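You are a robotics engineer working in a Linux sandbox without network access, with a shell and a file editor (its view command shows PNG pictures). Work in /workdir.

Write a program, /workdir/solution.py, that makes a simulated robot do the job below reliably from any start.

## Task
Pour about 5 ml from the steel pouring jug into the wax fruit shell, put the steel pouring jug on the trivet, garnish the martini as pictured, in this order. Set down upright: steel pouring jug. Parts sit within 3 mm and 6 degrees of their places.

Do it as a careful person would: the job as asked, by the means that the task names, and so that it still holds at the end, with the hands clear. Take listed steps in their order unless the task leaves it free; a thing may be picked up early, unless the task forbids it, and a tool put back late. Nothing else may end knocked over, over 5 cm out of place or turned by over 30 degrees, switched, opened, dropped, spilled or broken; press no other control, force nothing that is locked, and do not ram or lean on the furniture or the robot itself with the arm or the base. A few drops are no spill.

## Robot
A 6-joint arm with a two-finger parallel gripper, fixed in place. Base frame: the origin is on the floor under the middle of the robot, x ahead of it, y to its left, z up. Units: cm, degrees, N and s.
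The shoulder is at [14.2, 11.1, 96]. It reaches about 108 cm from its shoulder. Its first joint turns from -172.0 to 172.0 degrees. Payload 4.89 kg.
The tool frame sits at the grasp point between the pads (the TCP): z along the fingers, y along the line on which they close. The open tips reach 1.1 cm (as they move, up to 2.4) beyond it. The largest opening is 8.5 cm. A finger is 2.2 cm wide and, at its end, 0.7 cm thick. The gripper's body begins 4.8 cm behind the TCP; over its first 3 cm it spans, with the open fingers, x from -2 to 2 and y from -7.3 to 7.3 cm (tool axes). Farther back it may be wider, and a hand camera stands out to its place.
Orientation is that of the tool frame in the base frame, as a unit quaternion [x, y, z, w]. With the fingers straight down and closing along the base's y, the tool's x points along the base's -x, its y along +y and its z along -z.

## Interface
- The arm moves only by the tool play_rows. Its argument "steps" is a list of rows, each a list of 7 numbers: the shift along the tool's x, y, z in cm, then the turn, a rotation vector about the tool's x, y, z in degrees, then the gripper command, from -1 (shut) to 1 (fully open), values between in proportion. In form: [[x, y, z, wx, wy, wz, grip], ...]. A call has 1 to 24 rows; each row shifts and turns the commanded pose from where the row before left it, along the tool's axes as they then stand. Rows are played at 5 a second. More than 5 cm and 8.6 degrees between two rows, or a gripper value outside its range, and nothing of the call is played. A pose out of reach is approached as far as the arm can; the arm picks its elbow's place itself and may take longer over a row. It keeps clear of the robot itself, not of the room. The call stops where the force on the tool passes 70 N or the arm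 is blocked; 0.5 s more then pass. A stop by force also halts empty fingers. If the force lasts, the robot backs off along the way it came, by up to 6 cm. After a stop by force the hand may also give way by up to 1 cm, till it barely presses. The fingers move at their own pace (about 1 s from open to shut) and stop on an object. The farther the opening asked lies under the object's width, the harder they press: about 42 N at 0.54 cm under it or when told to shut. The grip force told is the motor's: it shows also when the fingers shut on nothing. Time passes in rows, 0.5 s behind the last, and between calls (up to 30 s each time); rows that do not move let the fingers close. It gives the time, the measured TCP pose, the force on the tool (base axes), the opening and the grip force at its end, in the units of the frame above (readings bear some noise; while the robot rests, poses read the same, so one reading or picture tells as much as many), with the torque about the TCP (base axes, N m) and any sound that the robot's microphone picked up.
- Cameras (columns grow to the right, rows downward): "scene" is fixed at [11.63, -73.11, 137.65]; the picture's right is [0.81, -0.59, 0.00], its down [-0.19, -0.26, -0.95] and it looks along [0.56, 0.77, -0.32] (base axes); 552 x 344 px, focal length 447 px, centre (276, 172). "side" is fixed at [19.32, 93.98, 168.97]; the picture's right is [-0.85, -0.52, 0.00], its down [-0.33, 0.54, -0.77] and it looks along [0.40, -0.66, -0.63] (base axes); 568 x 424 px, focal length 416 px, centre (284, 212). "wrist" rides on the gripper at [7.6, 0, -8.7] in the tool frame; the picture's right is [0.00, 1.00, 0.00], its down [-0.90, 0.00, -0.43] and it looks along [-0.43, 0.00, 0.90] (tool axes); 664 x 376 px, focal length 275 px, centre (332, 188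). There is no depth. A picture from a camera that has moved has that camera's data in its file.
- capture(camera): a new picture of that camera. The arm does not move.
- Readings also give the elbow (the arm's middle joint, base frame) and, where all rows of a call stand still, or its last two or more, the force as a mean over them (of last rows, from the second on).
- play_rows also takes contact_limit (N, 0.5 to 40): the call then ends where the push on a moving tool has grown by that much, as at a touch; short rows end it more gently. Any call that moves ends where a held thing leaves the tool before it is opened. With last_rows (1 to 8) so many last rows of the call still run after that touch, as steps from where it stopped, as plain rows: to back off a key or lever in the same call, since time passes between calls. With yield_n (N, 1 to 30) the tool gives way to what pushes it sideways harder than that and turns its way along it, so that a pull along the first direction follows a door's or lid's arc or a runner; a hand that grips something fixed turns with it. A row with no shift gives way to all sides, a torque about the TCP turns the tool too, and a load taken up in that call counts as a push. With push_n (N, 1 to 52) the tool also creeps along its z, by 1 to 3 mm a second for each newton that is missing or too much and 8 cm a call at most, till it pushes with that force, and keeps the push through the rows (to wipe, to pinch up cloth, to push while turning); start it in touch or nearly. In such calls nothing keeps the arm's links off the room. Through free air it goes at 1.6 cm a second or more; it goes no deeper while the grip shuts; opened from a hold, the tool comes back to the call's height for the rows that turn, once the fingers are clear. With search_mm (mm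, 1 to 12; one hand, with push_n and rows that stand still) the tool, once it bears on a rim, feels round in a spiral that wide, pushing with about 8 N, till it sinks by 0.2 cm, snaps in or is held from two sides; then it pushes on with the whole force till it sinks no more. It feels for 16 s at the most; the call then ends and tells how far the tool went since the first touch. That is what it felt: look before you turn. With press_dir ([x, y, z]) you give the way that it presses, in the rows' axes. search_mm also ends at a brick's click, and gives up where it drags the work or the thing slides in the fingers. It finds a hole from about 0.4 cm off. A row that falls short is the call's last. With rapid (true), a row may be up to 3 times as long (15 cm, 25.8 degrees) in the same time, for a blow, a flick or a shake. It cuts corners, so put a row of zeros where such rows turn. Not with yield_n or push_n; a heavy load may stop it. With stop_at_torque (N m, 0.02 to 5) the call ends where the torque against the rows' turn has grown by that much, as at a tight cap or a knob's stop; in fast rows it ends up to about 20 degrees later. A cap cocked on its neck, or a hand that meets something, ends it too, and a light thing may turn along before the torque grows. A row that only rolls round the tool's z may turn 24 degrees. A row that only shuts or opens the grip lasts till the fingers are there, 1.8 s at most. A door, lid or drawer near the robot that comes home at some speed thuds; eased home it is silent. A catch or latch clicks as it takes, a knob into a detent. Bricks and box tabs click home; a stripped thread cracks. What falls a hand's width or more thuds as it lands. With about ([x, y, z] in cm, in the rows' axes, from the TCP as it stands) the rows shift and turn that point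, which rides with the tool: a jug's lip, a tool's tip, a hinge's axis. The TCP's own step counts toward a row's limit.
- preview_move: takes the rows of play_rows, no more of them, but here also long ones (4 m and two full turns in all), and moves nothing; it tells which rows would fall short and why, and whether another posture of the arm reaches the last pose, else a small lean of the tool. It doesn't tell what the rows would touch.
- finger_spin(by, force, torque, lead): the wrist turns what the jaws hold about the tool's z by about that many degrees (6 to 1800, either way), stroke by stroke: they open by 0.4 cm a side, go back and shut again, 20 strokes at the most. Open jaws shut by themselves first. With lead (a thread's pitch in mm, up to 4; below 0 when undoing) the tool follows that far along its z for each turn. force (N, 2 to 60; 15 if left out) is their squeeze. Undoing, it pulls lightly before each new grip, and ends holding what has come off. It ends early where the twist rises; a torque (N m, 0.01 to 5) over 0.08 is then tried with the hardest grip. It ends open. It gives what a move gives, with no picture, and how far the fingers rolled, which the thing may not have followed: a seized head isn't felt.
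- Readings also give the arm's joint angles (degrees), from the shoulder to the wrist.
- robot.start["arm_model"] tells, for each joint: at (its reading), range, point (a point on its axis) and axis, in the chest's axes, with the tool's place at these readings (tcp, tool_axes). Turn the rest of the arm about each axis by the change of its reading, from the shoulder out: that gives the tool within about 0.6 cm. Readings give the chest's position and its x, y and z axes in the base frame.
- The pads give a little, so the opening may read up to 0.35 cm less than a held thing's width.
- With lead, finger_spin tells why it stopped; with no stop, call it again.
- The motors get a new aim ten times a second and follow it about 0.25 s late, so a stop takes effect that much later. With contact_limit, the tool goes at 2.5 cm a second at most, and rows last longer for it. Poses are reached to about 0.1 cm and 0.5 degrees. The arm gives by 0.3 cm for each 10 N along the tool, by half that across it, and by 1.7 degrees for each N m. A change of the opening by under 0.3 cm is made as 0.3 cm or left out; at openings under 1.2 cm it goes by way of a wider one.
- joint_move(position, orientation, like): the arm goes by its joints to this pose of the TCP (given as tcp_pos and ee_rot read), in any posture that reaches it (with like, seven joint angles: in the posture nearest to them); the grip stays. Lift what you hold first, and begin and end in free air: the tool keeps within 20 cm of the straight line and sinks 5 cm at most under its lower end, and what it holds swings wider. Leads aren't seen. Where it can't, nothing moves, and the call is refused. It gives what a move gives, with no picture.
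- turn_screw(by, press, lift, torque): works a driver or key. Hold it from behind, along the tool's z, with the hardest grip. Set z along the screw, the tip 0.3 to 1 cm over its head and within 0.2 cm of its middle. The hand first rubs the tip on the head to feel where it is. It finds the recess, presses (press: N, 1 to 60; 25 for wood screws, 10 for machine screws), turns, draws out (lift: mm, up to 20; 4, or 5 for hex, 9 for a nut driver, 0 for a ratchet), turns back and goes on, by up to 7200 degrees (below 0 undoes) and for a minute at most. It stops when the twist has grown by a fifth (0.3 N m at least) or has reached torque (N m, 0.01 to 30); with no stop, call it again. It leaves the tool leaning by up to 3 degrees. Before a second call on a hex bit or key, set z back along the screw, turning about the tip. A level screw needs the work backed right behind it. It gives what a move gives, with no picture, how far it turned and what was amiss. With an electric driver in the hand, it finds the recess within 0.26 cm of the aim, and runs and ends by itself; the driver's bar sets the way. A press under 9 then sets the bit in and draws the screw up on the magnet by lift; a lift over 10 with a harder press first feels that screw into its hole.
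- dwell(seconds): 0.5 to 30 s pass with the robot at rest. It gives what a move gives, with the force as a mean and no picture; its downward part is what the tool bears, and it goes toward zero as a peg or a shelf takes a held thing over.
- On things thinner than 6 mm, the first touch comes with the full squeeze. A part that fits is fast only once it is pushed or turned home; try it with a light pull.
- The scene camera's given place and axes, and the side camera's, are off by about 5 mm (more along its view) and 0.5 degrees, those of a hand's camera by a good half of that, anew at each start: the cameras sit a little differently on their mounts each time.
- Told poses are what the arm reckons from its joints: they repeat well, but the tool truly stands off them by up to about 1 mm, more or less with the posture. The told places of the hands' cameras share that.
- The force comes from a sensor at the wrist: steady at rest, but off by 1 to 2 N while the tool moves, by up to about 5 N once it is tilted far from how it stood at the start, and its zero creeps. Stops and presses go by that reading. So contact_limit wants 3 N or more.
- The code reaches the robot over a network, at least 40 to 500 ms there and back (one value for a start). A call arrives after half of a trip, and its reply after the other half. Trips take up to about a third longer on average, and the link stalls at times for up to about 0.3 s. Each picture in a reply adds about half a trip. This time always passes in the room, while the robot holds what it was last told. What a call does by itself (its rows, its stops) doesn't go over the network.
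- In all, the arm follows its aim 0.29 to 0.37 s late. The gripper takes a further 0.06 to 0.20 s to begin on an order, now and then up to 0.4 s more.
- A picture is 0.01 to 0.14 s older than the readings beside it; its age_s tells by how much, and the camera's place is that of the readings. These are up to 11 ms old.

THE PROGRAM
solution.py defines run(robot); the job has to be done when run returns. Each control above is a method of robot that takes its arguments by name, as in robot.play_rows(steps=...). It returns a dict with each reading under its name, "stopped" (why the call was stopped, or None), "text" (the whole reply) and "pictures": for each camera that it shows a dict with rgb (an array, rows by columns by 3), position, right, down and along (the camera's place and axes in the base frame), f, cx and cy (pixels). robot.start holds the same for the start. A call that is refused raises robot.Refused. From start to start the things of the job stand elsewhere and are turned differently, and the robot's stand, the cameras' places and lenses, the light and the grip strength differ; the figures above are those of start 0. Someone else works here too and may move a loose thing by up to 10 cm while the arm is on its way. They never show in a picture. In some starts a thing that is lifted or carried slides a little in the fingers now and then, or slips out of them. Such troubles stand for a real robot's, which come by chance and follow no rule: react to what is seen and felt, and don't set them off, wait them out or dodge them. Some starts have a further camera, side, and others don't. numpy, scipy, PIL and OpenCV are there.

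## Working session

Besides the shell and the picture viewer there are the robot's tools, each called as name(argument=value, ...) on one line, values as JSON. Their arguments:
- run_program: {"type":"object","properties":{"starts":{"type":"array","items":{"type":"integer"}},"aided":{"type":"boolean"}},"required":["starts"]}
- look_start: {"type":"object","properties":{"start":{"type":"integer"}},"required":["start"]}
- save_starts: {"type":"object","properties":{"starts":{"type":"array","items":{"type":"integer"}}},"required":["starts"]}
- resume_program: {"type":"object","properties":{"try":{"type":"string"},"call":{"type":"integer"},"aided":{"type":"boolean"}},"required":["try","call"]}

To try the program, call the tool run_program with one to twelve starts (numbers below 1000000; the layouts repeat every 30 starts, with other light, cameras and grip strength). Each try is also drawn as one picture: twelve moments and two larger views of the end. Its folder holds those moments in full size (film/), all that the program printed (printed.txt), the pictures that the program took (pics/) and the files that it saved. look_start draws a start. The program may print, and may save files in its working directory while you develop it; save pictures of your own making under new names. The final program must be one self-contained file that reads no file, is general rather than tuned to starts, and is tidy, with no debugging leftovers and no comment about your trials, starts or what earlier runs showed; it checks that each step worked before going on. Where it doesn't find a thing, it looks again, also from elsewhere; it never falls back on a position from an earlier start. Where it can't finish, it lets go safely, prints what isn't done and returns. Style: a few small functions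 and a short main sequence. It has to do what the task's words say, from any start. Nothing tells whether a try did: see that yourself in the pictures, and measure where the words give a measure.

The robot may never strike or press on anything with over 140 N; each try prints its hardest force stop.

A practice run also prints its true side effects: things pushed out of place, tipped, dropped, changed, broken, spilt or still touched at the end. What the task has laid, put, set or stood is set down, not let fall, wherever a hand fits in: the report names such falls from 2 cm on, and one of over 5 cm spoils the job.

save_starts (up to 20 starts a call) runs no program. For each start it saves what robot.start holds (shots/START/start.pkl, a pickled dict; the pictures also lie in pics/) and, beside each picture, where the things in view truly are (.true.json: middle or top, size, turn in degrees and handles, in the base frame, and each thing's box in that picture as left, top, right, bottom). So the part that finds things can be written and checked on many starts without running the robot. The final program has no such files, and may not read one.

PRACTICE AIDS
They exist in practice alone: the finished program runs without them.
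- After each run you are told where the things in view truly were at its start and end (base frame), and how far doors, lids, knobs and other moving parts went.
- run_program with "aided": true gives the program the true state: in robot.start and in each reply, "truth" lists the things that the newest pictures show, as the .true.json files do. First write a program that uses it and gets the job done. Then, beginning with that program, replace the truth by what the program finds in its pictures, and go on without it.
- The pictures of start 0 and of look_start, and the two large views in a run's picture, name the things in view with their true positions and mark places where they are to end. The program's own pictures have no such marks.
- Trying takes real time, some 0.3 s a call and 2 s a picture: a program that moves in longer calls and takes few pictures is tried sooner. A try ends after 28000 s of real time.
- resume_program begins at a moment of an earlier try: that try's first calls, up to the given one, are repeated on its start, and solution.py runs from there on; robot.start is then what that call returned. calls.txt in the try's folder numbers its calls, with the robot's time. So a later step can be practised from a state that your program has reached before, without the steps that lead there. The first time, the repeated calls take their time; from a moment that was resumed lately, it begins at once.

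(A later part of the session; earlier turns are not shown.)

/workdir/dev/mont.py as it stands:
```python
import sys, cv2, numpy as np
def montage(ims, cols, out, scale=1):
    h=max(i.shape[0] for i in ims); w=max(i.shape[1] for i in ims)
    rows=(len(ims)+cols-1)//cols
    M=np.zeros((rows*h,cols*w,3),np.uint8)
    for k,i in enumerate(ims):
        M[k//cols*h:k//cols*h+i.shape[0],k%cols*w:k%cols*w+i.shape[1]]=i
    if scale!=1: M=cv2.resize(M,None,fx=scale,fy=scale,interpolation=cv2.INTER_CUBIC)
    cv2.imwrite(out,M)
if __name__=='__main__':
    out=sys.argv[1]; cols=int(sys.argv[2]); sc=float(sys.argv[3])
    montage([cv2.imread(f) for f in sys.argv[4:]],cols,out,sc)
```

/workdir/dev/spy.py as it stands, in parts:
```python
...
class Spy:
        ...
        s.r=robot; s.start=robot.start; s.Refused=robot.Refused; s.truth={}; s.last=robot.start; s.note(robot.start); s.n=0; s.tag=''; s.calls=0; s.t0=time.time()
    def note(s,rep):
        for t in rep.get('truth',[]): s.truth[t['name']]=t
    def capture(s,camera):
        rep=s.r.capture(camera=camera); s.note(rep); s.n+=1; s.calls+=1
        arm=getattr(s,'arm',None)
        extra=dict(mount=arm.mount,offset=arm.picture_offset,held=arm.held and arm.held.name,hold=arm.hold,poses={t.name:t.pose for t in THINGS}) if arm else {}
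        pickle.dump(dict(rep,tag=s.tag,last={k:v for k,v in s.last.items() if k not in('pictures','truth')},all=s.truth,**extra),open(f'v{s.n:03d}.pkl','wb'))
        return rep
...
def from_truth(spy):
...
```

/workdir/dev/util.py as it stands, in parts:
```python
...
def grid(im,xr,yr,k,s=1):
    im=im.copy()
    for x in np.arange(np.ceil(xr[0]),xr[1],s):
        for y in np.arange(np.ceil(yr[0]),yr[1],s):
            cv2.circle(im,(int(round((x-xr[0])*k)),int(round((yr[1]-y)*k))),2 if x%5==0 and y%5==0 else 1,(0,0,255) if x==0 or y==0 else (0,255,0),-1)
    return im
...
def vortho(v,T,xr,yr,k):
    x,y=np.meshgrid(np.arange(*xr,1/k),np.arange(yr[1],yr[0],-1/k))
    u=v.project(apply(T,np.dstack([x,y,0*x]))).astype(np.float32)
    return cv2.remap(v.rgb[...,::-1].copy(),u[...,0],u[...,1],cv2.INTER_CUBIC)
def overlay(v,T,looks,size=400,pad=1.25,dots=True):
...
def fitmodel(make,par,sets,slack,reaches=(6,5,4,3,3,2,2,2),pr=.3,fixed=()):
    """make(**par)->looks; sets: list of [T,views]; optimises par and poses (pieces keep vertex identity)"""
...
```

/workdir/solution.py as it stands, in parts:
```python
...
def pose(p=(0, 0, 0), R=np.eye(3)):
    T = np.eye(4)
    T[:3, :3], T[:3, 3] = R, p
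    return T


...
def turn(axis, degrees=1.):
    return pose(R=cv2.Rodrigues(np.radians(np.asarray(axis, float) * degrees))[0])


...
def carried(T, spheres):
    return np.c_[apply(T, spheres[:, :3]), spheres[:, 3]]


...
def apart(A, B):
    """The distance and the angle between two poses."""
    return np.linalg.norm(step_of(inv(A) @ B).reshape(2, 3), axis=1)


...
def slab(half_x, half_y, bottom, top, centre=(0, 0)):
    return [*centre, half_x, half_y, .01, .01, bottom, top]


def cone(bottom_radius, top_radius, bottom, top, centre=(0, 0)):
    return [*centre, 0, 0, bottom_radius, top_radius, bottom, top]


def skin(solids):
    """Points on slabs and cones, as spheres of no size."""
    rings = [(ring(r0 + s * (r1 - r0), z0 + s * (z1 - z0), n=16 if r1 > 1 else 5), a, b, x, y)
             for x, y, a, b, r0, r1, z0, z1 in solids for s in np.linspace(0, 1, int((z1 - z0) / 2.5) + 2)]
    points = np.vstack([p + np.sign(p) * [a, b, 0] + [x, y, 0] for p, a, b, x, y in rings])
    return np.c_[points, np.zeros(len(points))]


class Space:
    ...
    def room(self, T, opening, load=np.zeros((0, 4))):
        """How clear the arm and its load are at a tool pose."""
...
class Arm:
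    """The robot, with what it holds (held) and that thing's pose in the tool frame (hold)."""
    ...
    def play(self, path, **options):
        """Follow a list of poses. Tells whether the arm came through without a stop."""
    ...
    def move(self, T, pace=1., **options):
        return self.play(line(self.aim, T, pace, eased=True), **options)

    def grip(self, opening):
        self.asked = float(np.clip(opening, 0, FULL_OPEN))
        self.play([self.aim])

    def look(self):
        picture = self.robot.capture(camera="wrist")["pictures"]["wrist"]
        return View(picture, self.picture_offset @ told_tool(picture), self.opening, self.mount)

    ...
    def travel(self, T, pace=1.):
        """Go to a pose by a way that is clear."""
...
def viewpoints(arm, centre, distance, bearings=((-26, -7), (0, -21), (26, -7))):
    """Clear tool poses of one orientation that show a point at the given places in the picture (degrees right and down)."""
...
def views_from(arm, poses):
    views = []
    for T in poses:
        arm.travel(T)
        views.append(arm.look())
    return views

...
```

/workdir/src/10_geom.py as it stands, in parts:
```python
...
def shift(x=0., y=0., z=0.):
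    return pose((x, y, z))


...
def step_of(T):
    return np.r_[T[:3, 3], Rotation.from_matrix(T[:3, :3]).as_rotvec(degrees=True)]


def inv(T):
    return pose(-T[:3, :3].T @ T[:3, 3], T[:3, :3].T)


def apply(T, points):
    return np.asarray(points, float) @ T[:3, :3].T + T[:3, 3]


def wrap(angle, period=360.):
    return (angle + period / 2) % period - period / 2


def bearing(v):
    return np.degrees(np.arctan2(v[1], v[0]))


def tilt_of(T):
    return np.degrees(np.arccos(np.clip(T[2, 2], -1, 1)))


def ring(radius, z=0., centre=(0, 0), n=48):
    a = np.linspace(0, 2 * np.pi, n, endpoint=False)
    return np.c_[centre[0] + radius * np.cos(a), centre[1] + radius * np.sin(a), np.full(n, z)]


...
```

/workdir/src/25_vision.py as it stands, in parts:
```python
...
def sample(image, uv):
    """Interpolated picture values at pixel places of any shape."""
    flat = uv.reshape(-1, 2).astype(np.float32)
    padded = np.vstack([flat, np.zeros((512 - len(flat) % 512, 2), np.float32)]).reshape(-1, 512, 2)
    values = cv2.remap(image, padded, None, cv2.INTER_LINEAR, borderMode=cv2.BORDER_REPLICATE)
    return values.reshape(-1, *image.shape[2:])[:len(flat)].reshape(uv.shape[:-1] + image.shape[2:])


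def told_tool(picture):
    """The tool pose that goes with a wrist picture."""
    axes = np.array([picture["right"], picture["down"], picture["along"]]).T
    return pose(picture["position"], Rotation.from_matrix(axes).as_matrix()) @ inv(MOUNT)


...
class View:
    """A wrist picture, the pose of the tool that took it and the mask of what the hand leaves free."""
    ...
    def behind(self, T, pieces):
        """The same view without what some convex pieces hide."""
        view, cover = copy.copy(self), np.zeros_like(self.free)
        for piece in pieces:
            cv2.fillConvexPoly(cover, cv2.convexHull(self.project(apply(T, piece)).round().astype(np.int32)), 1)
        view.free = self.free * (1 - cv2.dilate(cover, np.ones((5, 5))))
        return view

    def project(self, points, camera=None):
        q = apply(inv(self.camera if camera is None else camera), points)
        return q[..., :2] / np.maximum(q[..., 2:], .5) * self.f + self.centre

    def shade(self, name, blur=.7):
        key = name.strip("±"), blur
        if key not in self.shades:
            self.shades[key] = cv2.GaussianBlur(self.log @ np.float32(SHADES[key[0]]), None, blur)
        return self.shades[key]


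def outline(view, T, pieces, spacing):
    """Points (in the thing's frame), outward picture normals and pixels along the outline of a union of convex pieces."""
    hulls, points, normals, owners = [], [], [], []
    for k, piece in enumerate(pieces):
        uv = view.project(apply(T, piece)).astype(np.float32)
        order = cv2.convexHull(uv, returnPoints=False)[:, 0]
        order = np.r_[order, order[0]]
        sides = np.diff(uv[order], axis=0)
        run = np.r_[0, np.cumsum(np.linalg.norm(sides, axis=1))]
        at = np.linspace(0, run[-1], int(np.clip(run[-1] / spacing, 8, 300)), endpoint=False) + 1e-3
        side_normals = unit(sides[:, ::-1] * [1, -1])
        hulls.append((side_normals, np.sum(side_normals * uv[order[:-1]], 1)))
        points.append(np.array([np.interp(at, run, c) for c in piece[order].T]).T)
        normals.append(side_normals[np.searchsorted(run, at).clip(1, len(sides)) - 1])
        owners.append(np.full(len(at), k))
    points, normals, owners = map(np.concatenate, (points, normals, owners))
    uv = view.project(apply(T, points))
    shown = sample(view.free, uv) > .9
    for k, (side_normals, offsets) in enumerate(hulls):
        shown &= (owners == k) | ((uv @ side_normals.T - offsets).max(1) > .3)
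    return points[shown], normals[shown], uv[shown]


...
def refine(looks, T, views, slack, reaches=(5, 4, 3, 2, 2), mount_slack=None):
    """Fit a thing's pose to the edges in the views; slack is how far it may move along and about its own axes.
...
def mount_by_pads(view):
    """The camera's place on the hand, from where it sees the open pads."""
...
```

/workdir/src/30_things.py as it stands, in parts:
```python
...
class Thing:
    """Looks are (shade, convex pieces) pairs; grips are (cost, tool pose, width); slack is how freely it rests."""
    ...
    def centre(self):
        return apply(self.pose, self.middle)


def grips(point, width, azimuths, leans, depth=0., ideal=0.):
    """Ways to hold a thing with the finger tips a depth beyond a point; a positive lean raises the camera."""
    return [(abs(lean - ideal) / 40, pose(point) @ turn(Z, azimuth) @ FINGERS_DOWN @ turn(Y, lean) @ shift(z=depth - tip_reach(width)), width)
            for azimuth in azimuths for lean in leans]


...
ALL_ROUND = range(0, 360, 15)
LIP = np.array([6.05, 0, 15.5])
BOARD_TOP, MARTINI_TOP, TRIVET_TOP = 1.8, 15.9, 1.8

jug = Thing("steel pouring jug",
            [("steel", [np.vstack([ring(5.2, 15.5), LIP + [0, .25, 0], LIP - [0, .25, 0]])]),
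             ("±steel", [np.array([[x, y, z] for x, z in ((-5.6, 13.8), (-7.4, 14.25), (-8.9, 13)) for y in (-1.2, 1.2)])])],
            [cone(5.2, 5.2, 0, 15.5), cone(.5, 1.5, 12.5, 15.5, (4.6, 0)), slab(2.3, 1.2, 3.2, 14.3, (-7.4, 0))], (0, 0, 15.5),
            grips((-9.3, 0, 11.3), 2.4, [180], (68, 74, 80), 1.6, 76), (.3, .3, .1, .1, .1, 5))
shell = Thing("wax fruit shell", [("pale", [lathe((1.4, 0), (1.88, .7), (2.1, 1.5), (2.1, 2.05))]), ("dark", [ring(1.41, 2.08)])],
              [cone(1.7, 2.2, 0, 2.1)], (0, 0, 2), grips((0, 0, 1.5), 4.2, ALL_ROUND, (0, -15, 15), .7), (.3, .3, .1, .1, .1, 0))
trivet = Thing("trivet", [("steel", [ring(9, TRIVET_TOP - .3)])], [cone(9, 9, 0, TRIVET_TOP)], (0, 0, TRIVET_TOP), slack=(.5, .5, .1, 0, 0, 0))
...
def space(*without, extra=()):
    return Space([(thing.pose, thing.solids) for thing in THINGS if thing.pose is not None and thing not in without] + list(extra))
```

```bash
cd /workdir && cat >> dev/util.py <<'E'
def load(d,i):
    r=pickle.load(open(f'/workdir/runs/{d}/v{i:03d}.pkl','rb')); p=r['pictures']['wrist']
    v=View(p,r['offset']@told_tool(p),r['last'].get('opening',8.5),r['mount']); v.rgb=p['rgb']; v.r=r; v.tag=r['tag']; v.i=i; v.truth=r['all']; return v
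def loadall(d,pre=''):
    out=[]
    for f in sorted(glob.glob(f'/workdir/runs/{d}/v*.pkl')):
        r=pickle.load(open(f,'rb'))
        if 'wrist' in r['pictures'] and r['tag'].startswith(pre): out.append(load(d,int(f[-7:-4])))
    return out
E
cat > dev/s4.py <<'E'
exec(open('dev/util.py').read())
ims=[]
def moved(T,looks): return [(s,[apply(T,p) for p in ps]) for s,ps in looks]
rim=('steel',[np.vstack([ring(5.2,15.5,n=96),[6,.33,15.5],[6,-.33,15.5]])]); wax=('yellow',[ring(4.95,.9)])
for d in ('012_start28','012_start14','012_start5'):
    for v in loadall(d):
        if not v.r['held']: continue
        up=v.tag.startswith(('up','back'))
        if v.tag.startswith('up'): hold=v.r['hold']
        looks=[rim,wax] if up else [rim]
        P=shift(z=.5)
        T,sup=refine(moved(inv(P)@hold,looks),v.tool@P,[v],[.15,.05,.1,1,1.5,2] if up else [.03,.02,.03,.3,.3,.3],(14,10,7,5,3,2,2) if up else (7,5,3,2,2))
        J=T@inv(P)@hold; old=v.tool@hold; hold=inv(v.tool)@J; t=v.truth[jug.name]
        print(d[4:],v.tag,'sup %.2f'%sup,step_of(inv(v.tool@P)@T).round(2),'tilt %.1f'%tilt_of(J),t['tilt'],'dc',(apply(J,[-2.15,0,7.75])-t['centre']).round(2),'dyaw %.1f'%wrap(bearing(J[:3,0])-t['yaw']) if up else '', 'lipmove',(apply(J,LIP)-apply(old,LIP)).round(2))
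        if d!='012_start14' and v.tag[:2] in('up','ti'): ims.append(overlay(v,J,looks,400,1.1))
montage(ims,4,'dev/m.png',1)
E
python dev/s4.py
```

```text
start28 up0 sup 0.69 [-0.01 -0.16 -0.05  0.07 -0.56 -0.22] tilt 0.2 0 dc [-0.07 -0.08  0.1 ] dyaw 1.2 lipmove [-0.15  0.09  0.01]
start28 tilt0 sup 0.66 [ 0.03  0.03 -0.02 -0.05  0.16 -0.21] tilt 69.6 69 dc [ 0.09 -0.04  0.1 ]  lipmove [ 0.07  0.02 -0.  ]
start28 later0 sup 0.66 [ 0.01  0.02 -0.    0.08  0.26 -0.02] tilt 69.7 70 dc [ 0.14 -0.09  0.08]  lipmove [ 0.02  0.01 -0.01]
start28 back0 sup 0.85 [-0.   -0.11 -0.06  0.02 -0.21  0.44] tilt 0.0 1 dc [-0.07 -0.05  0.25] dyaw 1.1 lipmove [-0.11 -0.06  0.  ]
start28 up1 sup 0.61 [ 0.04 -0.18 -0.01  0.15 -0.47 -1.31] tilt 0.2 0 dc [-0.04  0.06  0.08] dyaw -0.6 lipmove [-0.14  0.37  0.03]
start28 tilt1 sup 0.61 [-0.01  0.03 -0.02 -0.39  0.44  0.03] tilt 69.2 70 dc [0.04 0.05 0.16]  lipmove [ 0.1  -0.06  0.03]
start28 later1 sup 0.63 [-0.01  0.01  0.01  0.01  0.16 -0.12] tilt 69.3 70 dc [ 0.07 -0.03  0.13]  lipmove [ 0.01  0.   -0.01]
start28 back1 sup 0.73 [ 0.03 -0.16 -0.18  0.94  0.2  -0.05] tilt 0.0 1 dc [-0.22  0.06  0.25] dyaw 0.4 lipmove [-0.13  0.07  0.05]
start28 up2 sup 0.44 [-0.02  0.19 -0.03 -0.49  0.61  2.24] tilt 0.8 1 dc [ 0.08 -0.13  0.16] dyaw -0.2 lipmove [ 0.05 -0.47 -0.01]
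start28 tilt2 sup 0.83 [-0.   -0.03 -0.07  0.85  0.45 -0.06] tilt 69.3 70 dc [ 0.22 -0.07  0.11]  lipmove [0.19 0.14 0.09]
start28 later2 sup 0.82 [-0.01  0.    0.    0.05  0.14  0.12] tilt 69.2 70 dc [ 0.19 -0.07  0.07]  lipmove [ 0.02 -0.01  0.01]
start28 back2 sup 0.47 [-0.19  0.09 -0.04 -0.92 -0.25  2.26] tilt 0.9 2 dc [-0.02 -0.13  0.25] dyaw -2.5 lipmove [ 0.01 -0.3  -0.13]
start28 up3 sup 0.65 [ 0.02 -0.24 -0.1   0.11 -0.24 -1.77] tilt 0.0 0 dc [-0.06 -0.    0.14] dyaw -1.2 lipmove [-0.13  0.46  0.14]
start28 tilt3 sup 0.56 [ 0.    0.03 -0.01  0.01  0.75 -0.07] tilt 69.2 70 dc [0.11 0.13 0.18]  lipmove [ 0.08 -0.02  0.01]
start28 later3 sup 0.61 [-0.01  0.01 -0.    0.1   0.23 -0.17] tilt 69.5 70 dc [0.09 0.08 0.1 ]  lipmove [0.01 0.01 0.  ]
start28 back3 sup 0.67 [-0.02 -0.12 -0.12  0.53  0.43 -0.45] tilt 0.1 1 dc [-0.08  0.18  0.31] dyaw 0.5 lipmove [-0.11  0.11  0.09]
start14 up4 sup 0.90 [ 0.11  0.21 -0.09 -0.09  0.25  0.21] tilt 0.0 0 dc [ 0.04 -0.06  0.1 ] dyaw -1.2 lipmove [ 0.15 -0.19  0.15]
start14 tilt4 sup 0.92 [ 0.   -0.   -0.02  0.28 -0.13 -0.02] tilt 70.0 70 dc [0.07 0.22 0.12]  lipmove [-0.02  0.04  0.03]
start14 later4 sup 0.90 [ 0.    0.    0.    0.03 -0.03 -0.01] tilt 69.8 70 dc [-0.    0.2   0.11]  lipmove [ 0. -0. -0.]
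start14 back4 sup 0.87 [ 0.08  0.01  0.06  0.24  0.53 -0.9 ] tilt 0.0 0 dc [ 0.06 -0.11  0.19] dyaw 0.6 lipmove [-0.08  0.04 -0.  ]
start14 up5 sup 0.71 [ 0.06  0.14 -0.15 -0.31  0.71  0.51] tilt 0.4 0 dc [ 0.18 -0.02  0.16] dyaw 0.3 lipmove [ 0.17 -0.11  0.21]
start14 tilt5 sup 0.50 [-0.13 -0.05 -0.07  0.19  0.85 -1.26] tilt 68.9 65 dc [-0.37  0.15  0.68]  lipmove [-0.33  0.14  0.17]
start14 later5 sup 0.55 [-0.01 -0.01 -0.   -0.1   0.17  0.  ] tilt 69.1 65 dc [-0.4   0.19  0.69]  lipmove [-0.02  0.01  0.  ]
start14 back5 sup 0.61 [ 0.32  0.05  0.01  0.14  5.79 -0.55] tilt 7.1 7 dc [ 0.25 -0.03  0.16] dyaw 0.3 lipmove [0.01 0.01 0.59]
start14 up6 sup 0.72 [ 0.12 -0.22 -0.03 -0.94 -0.16  1.33] tilt 0.0 0 dc [0.14 0.04 0.16] dyaw -0.7 lipmove [-0.06 -0.23  0.1 ]
start14 tilt6 sup 0.78 [-0.03  0.   -0.01 -0.34  0.13  0.2 ] tilt 69.6 70 dc [0.12 0.07 0.05]  lipmove [ 0.08 -0.05  0.03]
start14 later6 sup 0.78 [-0.   -0.01  0.01 -0.13  0.08 -0.02] tilt 69.7 70 dc [0.1 0.1 0. ]  lipmove [0.01 0.   0.02]
start14 back6 sup 0.76 [ 0.11 -0.05  0.04 -0.2  -0.37  0.19] tilt 0.0 1 dc [0.11 0.01 0.21] dyaw -1.2 lipmove [-0.07  0.06  0.01]
start14 up7 sup 0.72 [ 0.1  -0.15 -0.   -0.43 -0.62  0.26] tilt 0.5 0 dc [0.12 0.01 0.05] dyaw -0.4 lipmove [-0.13 -0.02  0.06]
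start14 tilt7 sup 0.49 [-0.02  0.01 -0.02 -0.19  0.19  0.12] tilt 70.0 68 dc [ 0.35 -0.05  0.25]  lipmove [ 0.07 -0.01  0.04]
start14 later7 sup 0.52 [-0.    0.   -0.01 -0.06  0.19 -0.  ] tilt 70.0 68 dc [ 0.35 -0.03  0.2 ]  lipmove [0.03 0.01 0.02]
start14 back7 sup 0.70 [ 0.06 -0.08  0.03  0.37  2.81 -0.15] tilt 2.5 3 dc [ 0.05 -0.04  0.21] dyaw -1.1 lipmove [-0.1  -0.    0.12]
start5 up1 sup 0.63 [-0.01  0.19  0.12 -0.5   1.87  2.29] tilt 1.7 2 dc [-0.11 -0.01  0.07] dyaw 0.6 lipmove [-0.4  -0.31  0.02]
start5 tilt1 sup 0.56 [-0.01 -0.01 -0.02  0.28  0.38 -0.06] tilt 68.6 69 dc [-0.01 -0.06  0.08]  lipmove [0.09 0.   0.03]
start5 later1 sup 0.62 [0.   0.   0.   0.12 0.32 0.04] tilt 68.9 69 dc [ 0.04 -0.15  0.06]  lipmove [ 0.03 -0.02  0.02]
start5 back1 sup 0.52 [-0.07  0.07 -0.19 -1.34  0.12  0.91] tilt 2.2 2 dc [-0.24 -0.    0.21] dyaw -0.5 lipmove [-0.14 -0.07 -0.01]
start5 up4 sup 0.74 [ 0.03  0.22  0.01 -0.47  0.02  0.24] tilt 0.0 0 dc [-0.11 -0.   -0.  ] dyaw 0.7 lipmove [-0.25 -0.1  -0.04]
start5 tilt4 sup 0.61 [ 0.   -0.01 -0.03  0.35  0.06  0.13] tilt 69.7 70 dc [0.06 0.03 0.06]  lipmove [ 0.08 -0.02  0.04]
start5 later4 sup 0.66 [-0.    0.   -0.    0.02  0.11  0.04] tilt 69.7 70 dc [0.06 0.01 0.01]  lipmove [ 0.01 -0.01  0.01]
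start5 back4 sup 0.71 [-0.07  0.02 -0.05 -0.99  0.5   0.51] tilt 0.3 1 dc [-0.07  0.04  0.03] dyaw -0.4 lipmove [-0.08 -0.05 -0.04]
start5 up6 sup 0.60 [ 0.05  0.24  0.05  0.38 -0.04 -0.77] tilt 0.3 0 dc [-0.06  0.01  0.  ] dyaw -0.1 lipmove [-0.16  0.13 -0.03]
start5 tilt6 sup 0.63 [-0.03  0.01 -0.02  0.35 -0.08 -0.06] tilt 69.6 70 dc [ 0.06  0.03 -0.03]  lipmove [0.05 0.04 0.04]
start5 later6 sup 0.61 [-0.    0.    0.01 -0.01 -0.03  0.08] tilt 69.8 70 dc [ 0.03  0.06 -0.02]  lipmove [-0.01 -0.01  0.  ]
start5 back6 sup 0.63 [ 0.01 -0.01 -0.04 -0.73  0.64  0.36] tilt 0.0 0 dc [-0.11 -0.01  0.  ] dyaw -0.7 lipmove [-0.02 -0.08 -0.  ]
start5 up9 sup 0.61 [ 0.1   0.22  0.02 -0.26 -0.31  1.27] tilt 0.3 1 dc [-0.11  0.02  0.03] dyaw 1.5 lipmove [-0.35 -0.31 -0.01]
start5 tilt9 sup 0.77 [-0.01 -0.02 -0.02  0.06  0.45 -0.02] tilt 69.6 70 dc [ 0.09 -0.13  0.08]  lipmove [0.07 0.01 0.03]
start5 later9 sup 0.80 [-0.01 -0.   -0.   -0.02  0.14  0.11] tilt 69.6 70 dc [ 0.02 -0.13  0.09]  lipmove [ 0.   -0.01  0.01]
start5 back9 sup 0.58 [-0.04  0.08 -0.13 -0.82  0.82  0.76] tilt 0.4 0 dc [-0.25 -0.1   0.13] dyaw 0.5 lipmove [-0.13 -0.04  0.09]
```

View /workdir/dev/m.png

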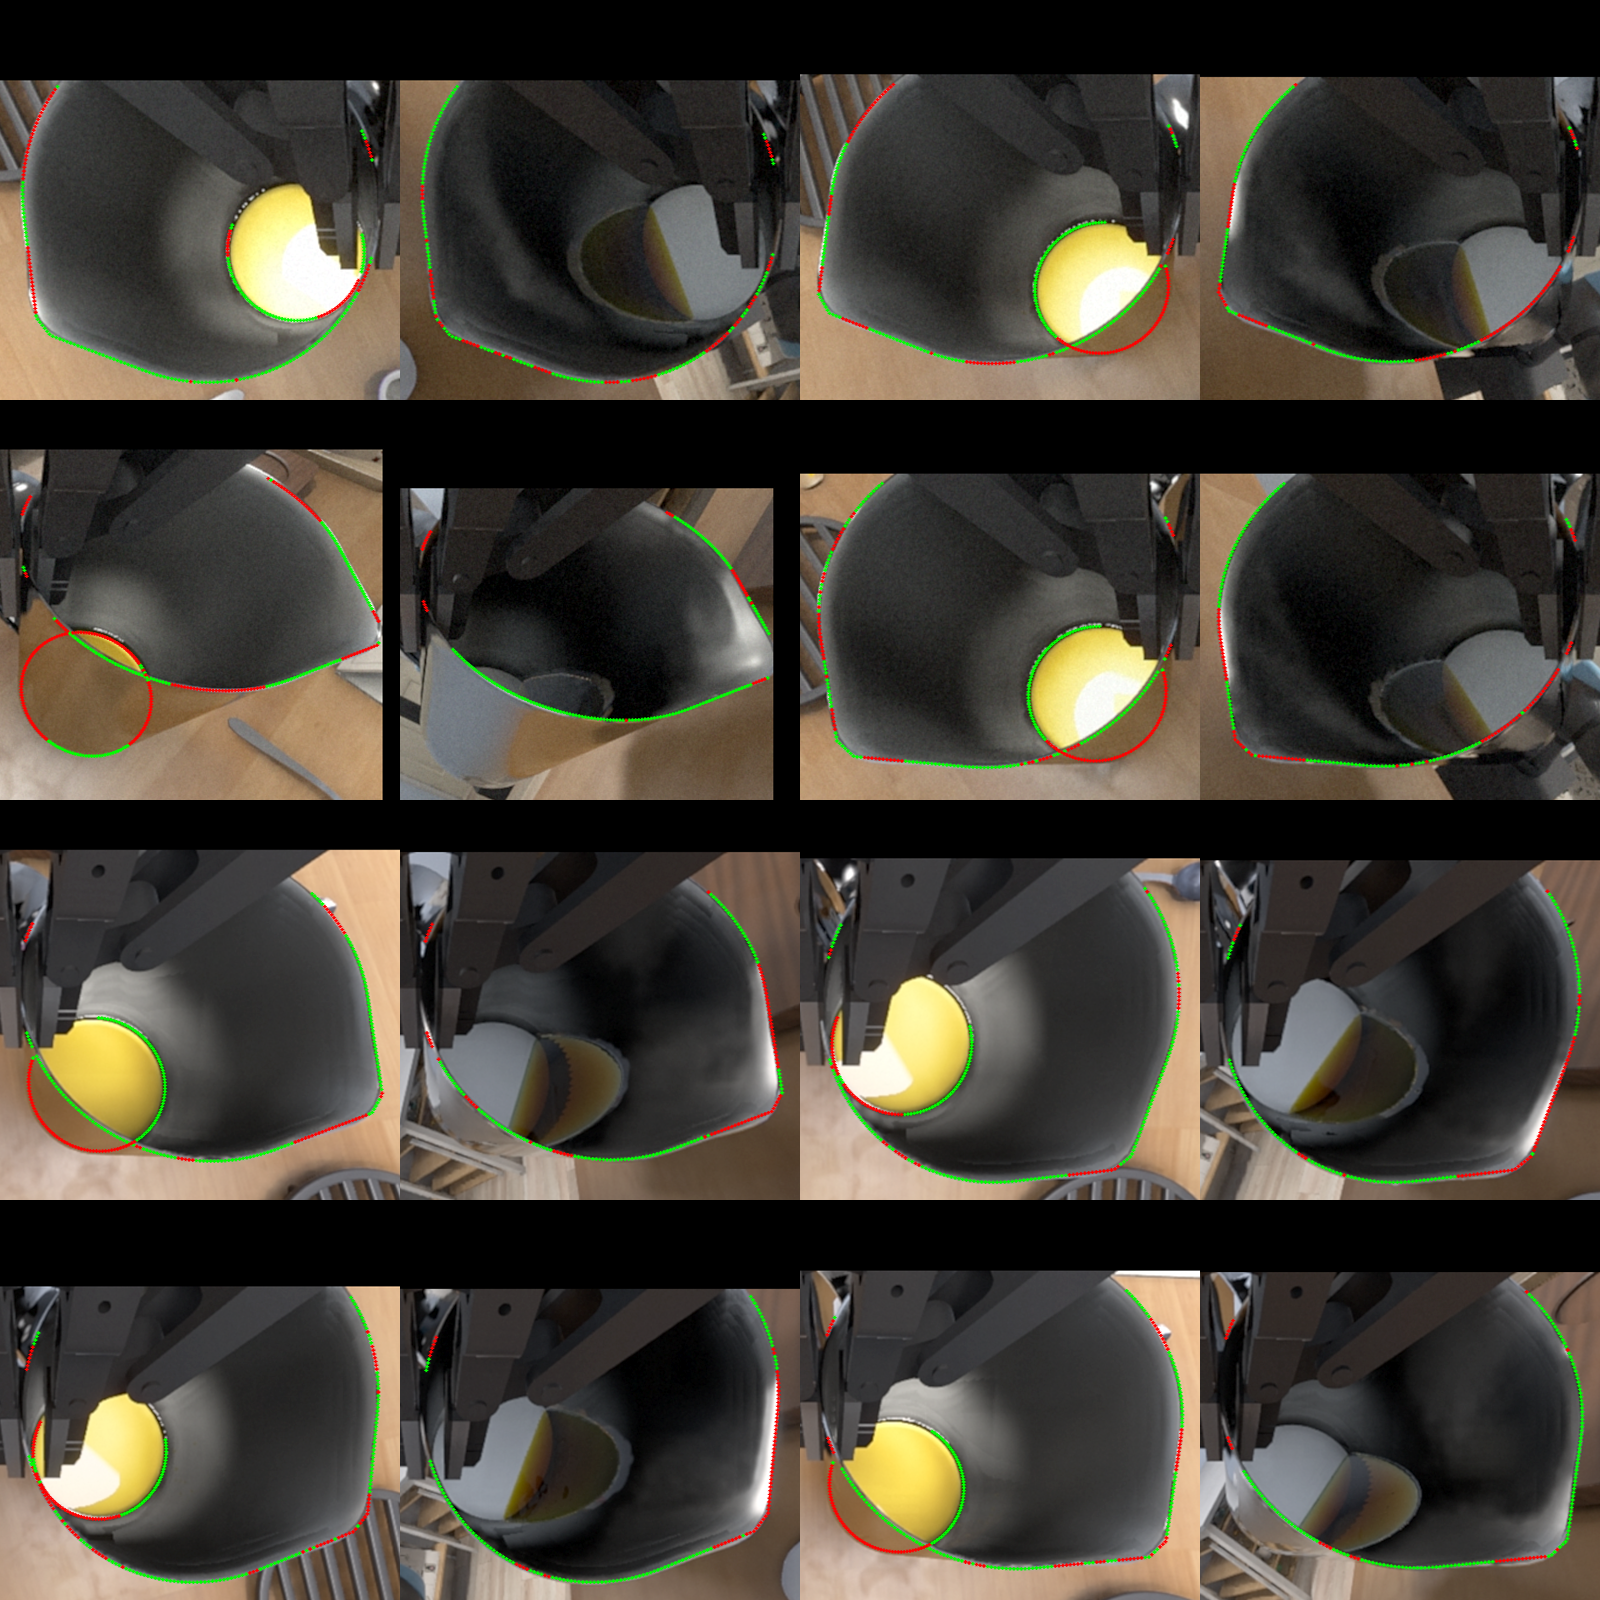

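```bash
cd /workdir && cat > dev/s5.py <<'E'
exec(open('dev/util.py').read())
V=[load('011_start5',i) for i in (40,41,42)]
t=V[0].truth[shell.name]; T=shift(*t['centre'][:2],90)
T,s=refine(shell.looks,T,V,shell.slack); print(T[:3,3],s)
def make(r=1.25,z=1.7,x=0,y=0): return [('yellow',[ring(r,z,(x,y))])]
p=fitmodel(make,dict(r=1.3,z=1.7,x=0,y=0),[[T,V]],[0]*6,reaches=(4,3,3,2,2,2),pr=1)
ims=[overlay(v,T,make(**p),400,1.8) for v in V]
def make2(r=.35,z=.6,x=0,y=0): return [('dark',[ring(r,z,(x,y))])]
V=[load('011_start28',i) for i in (41,42,43) if os.path.exists(f'runs/011_start28/v{i:03d}.pkl')] or []
V=loadall('011_start28','full'); t=V[0].truth[shell.name]; T=shift(*t['centre'][:2],90); T,s=refine(shell.looks,T,V,shell.slack); print(T[:3,3],t,s)
for z in (.3,.5,.7):
    ims+= [grid(vortho(v,T@shift(z=z),(-2.5,2.5),(-2.5,2.5),80),(-2.5,2.5),(-2.5,2.5),80,.5) for v in V]
montage(ims,3,'dev/m.png',1)
E
python dev/s5.py
```

```text
[50.85  14.219 90.037] 0.5499590788324175
{'r': 1.268, 'z': 1.899, 'x': 0.021, 'y': -0.068} support 0.36
    [ 0. -0.  0. -0. -0.  0.]
[63.545  2.567 90.052] {'name': 'wax fruit shell', 'centre': [63.5, 2.6, 91.1], 'size': [4.3, 4.3, 2.1], 'yaw': -82.0, 'tilt': 0, 'foot_top_z': [90.0, 92.1]} 0.5014761641360166
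```

View /workdir/dev/m.png

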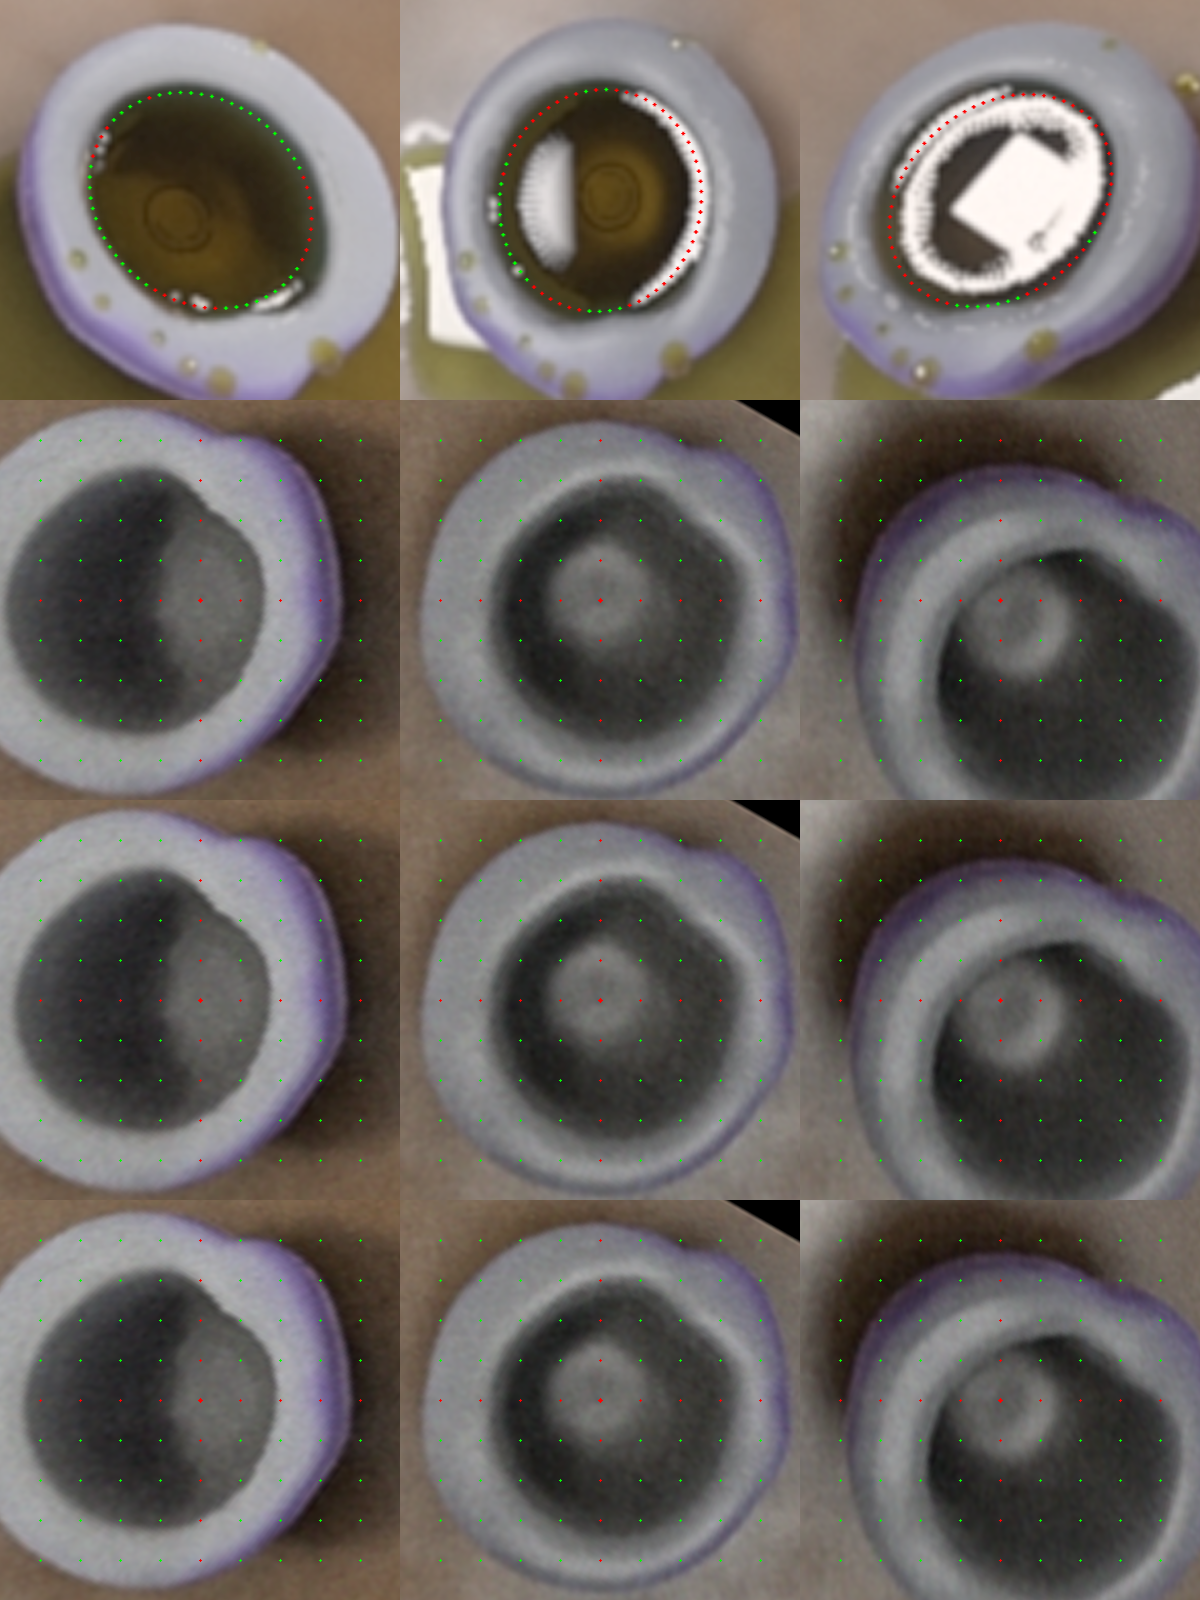

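```bash
cd /workdir && python - <<'E'
import re
s=open('src/30_things.py').read()
a=s.index('jug = Thing('); b=s.index('shell = Thing(')
s=s[:a]+'''jug = Thing("steel pouring jug",
            [("steel", [np.vstack([ring(5.2, 15.5, n=96), LIP + [0, .33, 0], LIP - [0, .33, 0]])]),
             ("±steel", [np.array([[x, y, z] for x, z in ((-5.6, 13.8), (-7.4, 14.25), (-8.9, 13)) for y in (-1.2, 1.2)])])],
            [cone(5.2, 5.2, 0, 15.5), cone(.5, 1.4, 12.5, 15.5, (4.6, 0)), slab(2.3, 1.2, 3.2, 14.3, (-7.4, 0))], (0, 0, 15.5),
            [grip for side in (1, -1) for grip in grips(apply(turn(Z, side * 136), (5.1, 0, 13.85)), .6, [side * 226], [30], 1.9)],
            (.3, .3, .1, .1, .1, 5))
'''+s[b:]
s=s.replace('LIP = np.array([6.05, 0, 15.5])','LIP = np.array([6., 0, 15.5])')
open('src/30_things.py','w').write(s)
s=open('src/25_vision.py').read()
s=s.replace('''def outline(view''','''def moved(T, looks):
    return [(shade, [apply(T, piece) for piece in pieces]) for shade, pieces in looks]


def outline(view''',1)
open('src/25_vision.py','w').write(s)
E
cat > dev/e6.py <<'E'
PADS = shift(z=.5)
def fit_hold(arm, view, looks, slack, reaches=(7, 5, 3, 2, 2)):
    T, support = refine(moved(inv(PADS) @ arm.hold, looks), view.tool @ PADS, [view], slack, reaches)
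    arm.hold = inv(view.tool) @ T @ inv(PADS) @ arm.hold
    return support
CAVITY = np.array([[.6, .45], [.9, .7], [1.1, 1.], [1.25, 1.4], [1.35, 1.9], [1.38, 2.05]])
LEVELS = np.arange(.45, 2.05, .02)
RADII = np.interp(LEVELS, CAVITY[:, 1], CAVITY[:, 0])
VOLUMES = np.cumsum(np.pi * RADII ** 2 * .02)
def wall_colours(view):
    wall = np.array([ring(r, z) for r, z in zip(RADII, LEVELS)])
    eye = apply(inv(shell.pose), view.camera[:3, 3])
    mouth = wall + (eye - wall) * ((2.1 - wall[..., 2:]) / (eye[2] - wall[..., 2:]))
    uv = view.project(apply(shell.pose, wall))
    shown = (np.linalg.norm(mouth[..., :2], axis=-1) < 1.25) & (sample(view.free, uv) > .9)
    return np.where(shown, sample(view.shade("yellow", 1.2), uv), np.nan)
def wax_in_shell(view, empty):
    rise = wall_colours(view) - np.nanmedian(empty)
    votes = np.nansum(np.tanh((rise - .12) / .06), axis=1)
    gain = np.cumsum(votes)
    return VOLUMES[gain.argmax()] if gain.max() > 10 else 0.
TARGET={62.8:2.,62.1:3.5,66.4:4.5,51.6:4.5,58.2:9}
def run(robot):
    spy=Spy(robot); arm=Arm(spy); spy.arm=arm
    if len(spy.truth)<11: spy.capture('scene')
    from_truth(spy); arm.mount=mount_by_pads(arm.look()); target=TARGET.get(spy.truth[jug.name]['centre'][0],4.)
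    spy.tag='shell'; V=views_from(arm,viewpoints(arm,shell.centre(),15)); shell.pose,s=refine(shell.looks,shell.pose,V,shell.slack)
    free=space(jug); opts=[]
    def at(yaw,side,th,above=0):
        z=max(3.1,.8+15.5*np.cos(np.radians(th))-.45*np.sin(np.radians(th)))+above
        return pose(shell.pose[:3,3])@turn(Z,yaw)@shift(-.25+(above>0)*min(4,.7*(z-3.1)),0,z)@turn(Y,th)@turn(Z,side*18)@pose(-LIP)
    for (_,G,w),s in zip(jug.grips,(1,-1)):
        load=carried(inv(G),skin(jug.solids)); r=min(free.room(jug.pose@G@shift(z=-b),2.4) for b in (0,7))
        for y in range(0,360,15):
            if min(r,*(free.room(at(y,s,*a)@G,.6,load) for a in ((0,2.5),(35,2.5),(68,2.5),(76,),(86,))))>.3:
                opts.append((abs(wrap(y-bearing(shell.pose[:,3]-jug.pose[:,3]))),y,G,s))
    _,yaw,G,side=min(opts,key=lambda o:o[0]); print(yaw,side,target)
    arm.grip(2.4); arm.travel(jug.pose@G@shift(z=-7.5)); arm.move(jug.pose@G,.5)
    arm.grip(0); arm.held,arm.hold=jug,inv(arm.tool)@jug.pose
    arm.move(shift(z=3)@arm.aim,.3); spy.tag='up'; fit_hold(arm,arm.look(),[jug.looks[0],('yellow',[ring(4.95,.9)])],[.15,.05,.1,1,1.5,2],(14,10,7,5,3,2,2))
    def P(*a): return at(yaw,side,*a)@inv(arm.hold)
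    def gauge():
        for th in (25,45):
            arm.move(P(th,2.5),.5); arm.note(spy.dwell(seconds=3)); spy.tag='gauge'; arm.look()
    arm.travel(P(0,2.5),.7); gauge()
    arm.move(P(68,2.5),.5); spy.tag='above'; v=arm.look(); fit_hold(arm,v,jug.looks[:1],[.03,.02,.03,.3,.3,.3])
    def bare(v): return v.behind(v.tool@arm.hold,jug.looks[0][1])
    S,s=refine(shell.looks,shell.pose,[bare(v)],[.1,.1,.02,0,0,0]); print('shell',s,(S-shell.pose)[:3,3])
    th=73.; arm.move(P(th),.3); spy.tag='pour'; empty=wall_colours(bare(arm.look())); log=[]; last=0
    for k in range(130):
        v=bare(arm.look()); ml=wax_in_shell(v,empty); t=spy.t; log.append((t,ml))
        print('%.1f th %.1f tilt %.2f ml %.2f'%(t,th,tilt_of(arm.tool@arm.hold),ml),file=open('pour.txt','a'))
        if ml>=target or th>87 or (ml>6 and sum(m>6 for _,m in log)>8): break
        if ml==0: th+=.5 if th<76 else .3; arm.play([P(th)]); last=t
        elif t-last>2.5 and ml-np.interp(t-1.5,*np.array(log).T)<.5: th+=.2; arm.play([P(th)]); last=t
        else: time.sleep(.25)
    arm.play([P(th-2),P(th-4)]); spy.tag='stop'
    for k in range(2): print('after %.2f'%wax_in_shell(bare(arm.look()),empty),th,end=' '); time.sleep(1)
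    arm.move(P(68),.5); arm.look(); arm.move(P(0,2.5),.5); gauge(); arm.move(P(0,2.5),.5)
    spy.tag='back'; fit_hold(arm,arm.look(),[jug.looks[0],('yellow',[ring(4.95,.9)])],[.15,.05,.1,1,1.5,2])
    load=arm.load(); opts=[trivet.pose@shift(z=1.8)@turn(Z,y)@inv(arm.hold) for y in range(0,360,15)]
    T=min((T for T in opts if min(free.room(T,2.4),free.room(shift(z=3)@T,2.4,load),free.room(T@shift(z=-7),2.4))>1),key=lambda T:apart(T,arm.aim)[1])
    arm.travel(shift(z=3)@T,.7); arm.move(shift(z=-.5)@T,.2,contact_limit=5); print('down',round(arm.tool[2,3]-T[2,3],2))
    arm.grip(2.4); arm.held=None; jug.pose=arm.tool@arm.hold; arm.move(arm.aim@shift(z=-7))
    spy.tag='full'; views_from(arm,viewpoints(arm,shell.centre(),13,((-36,-7),(0,-26),(36,-7),(-20,-20),(20,-20))))
E
python - <<'E'
s=open('/workdir/dev/spy.py').read()
s=s.replace("    def note(s,rep):\n","    def note(s,rep):\n        s.t=rep.get('time_s',getattr(s,'t',0)+.4)\n")
s=s.replace("pickle.dump(dict(rep,","pickle.dump(dict(rep,t=s.t,")
open('/workdir/dev/spy.py','w').write(s)
import pickle
print(pickle.load(open('/workdir/runs/011_start5/v034.pkl','rb')).keys())
E
cat src/[1-8]*.py dev/spy.py dev/e6.py > solution.py
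```

```text
dict_keys(['stopped', 'text', 'taken', 'truth', 'pictures', 'tag', 'last', 'all', 'mount', 'offset', 'held', 'hold', 'poses'])
```

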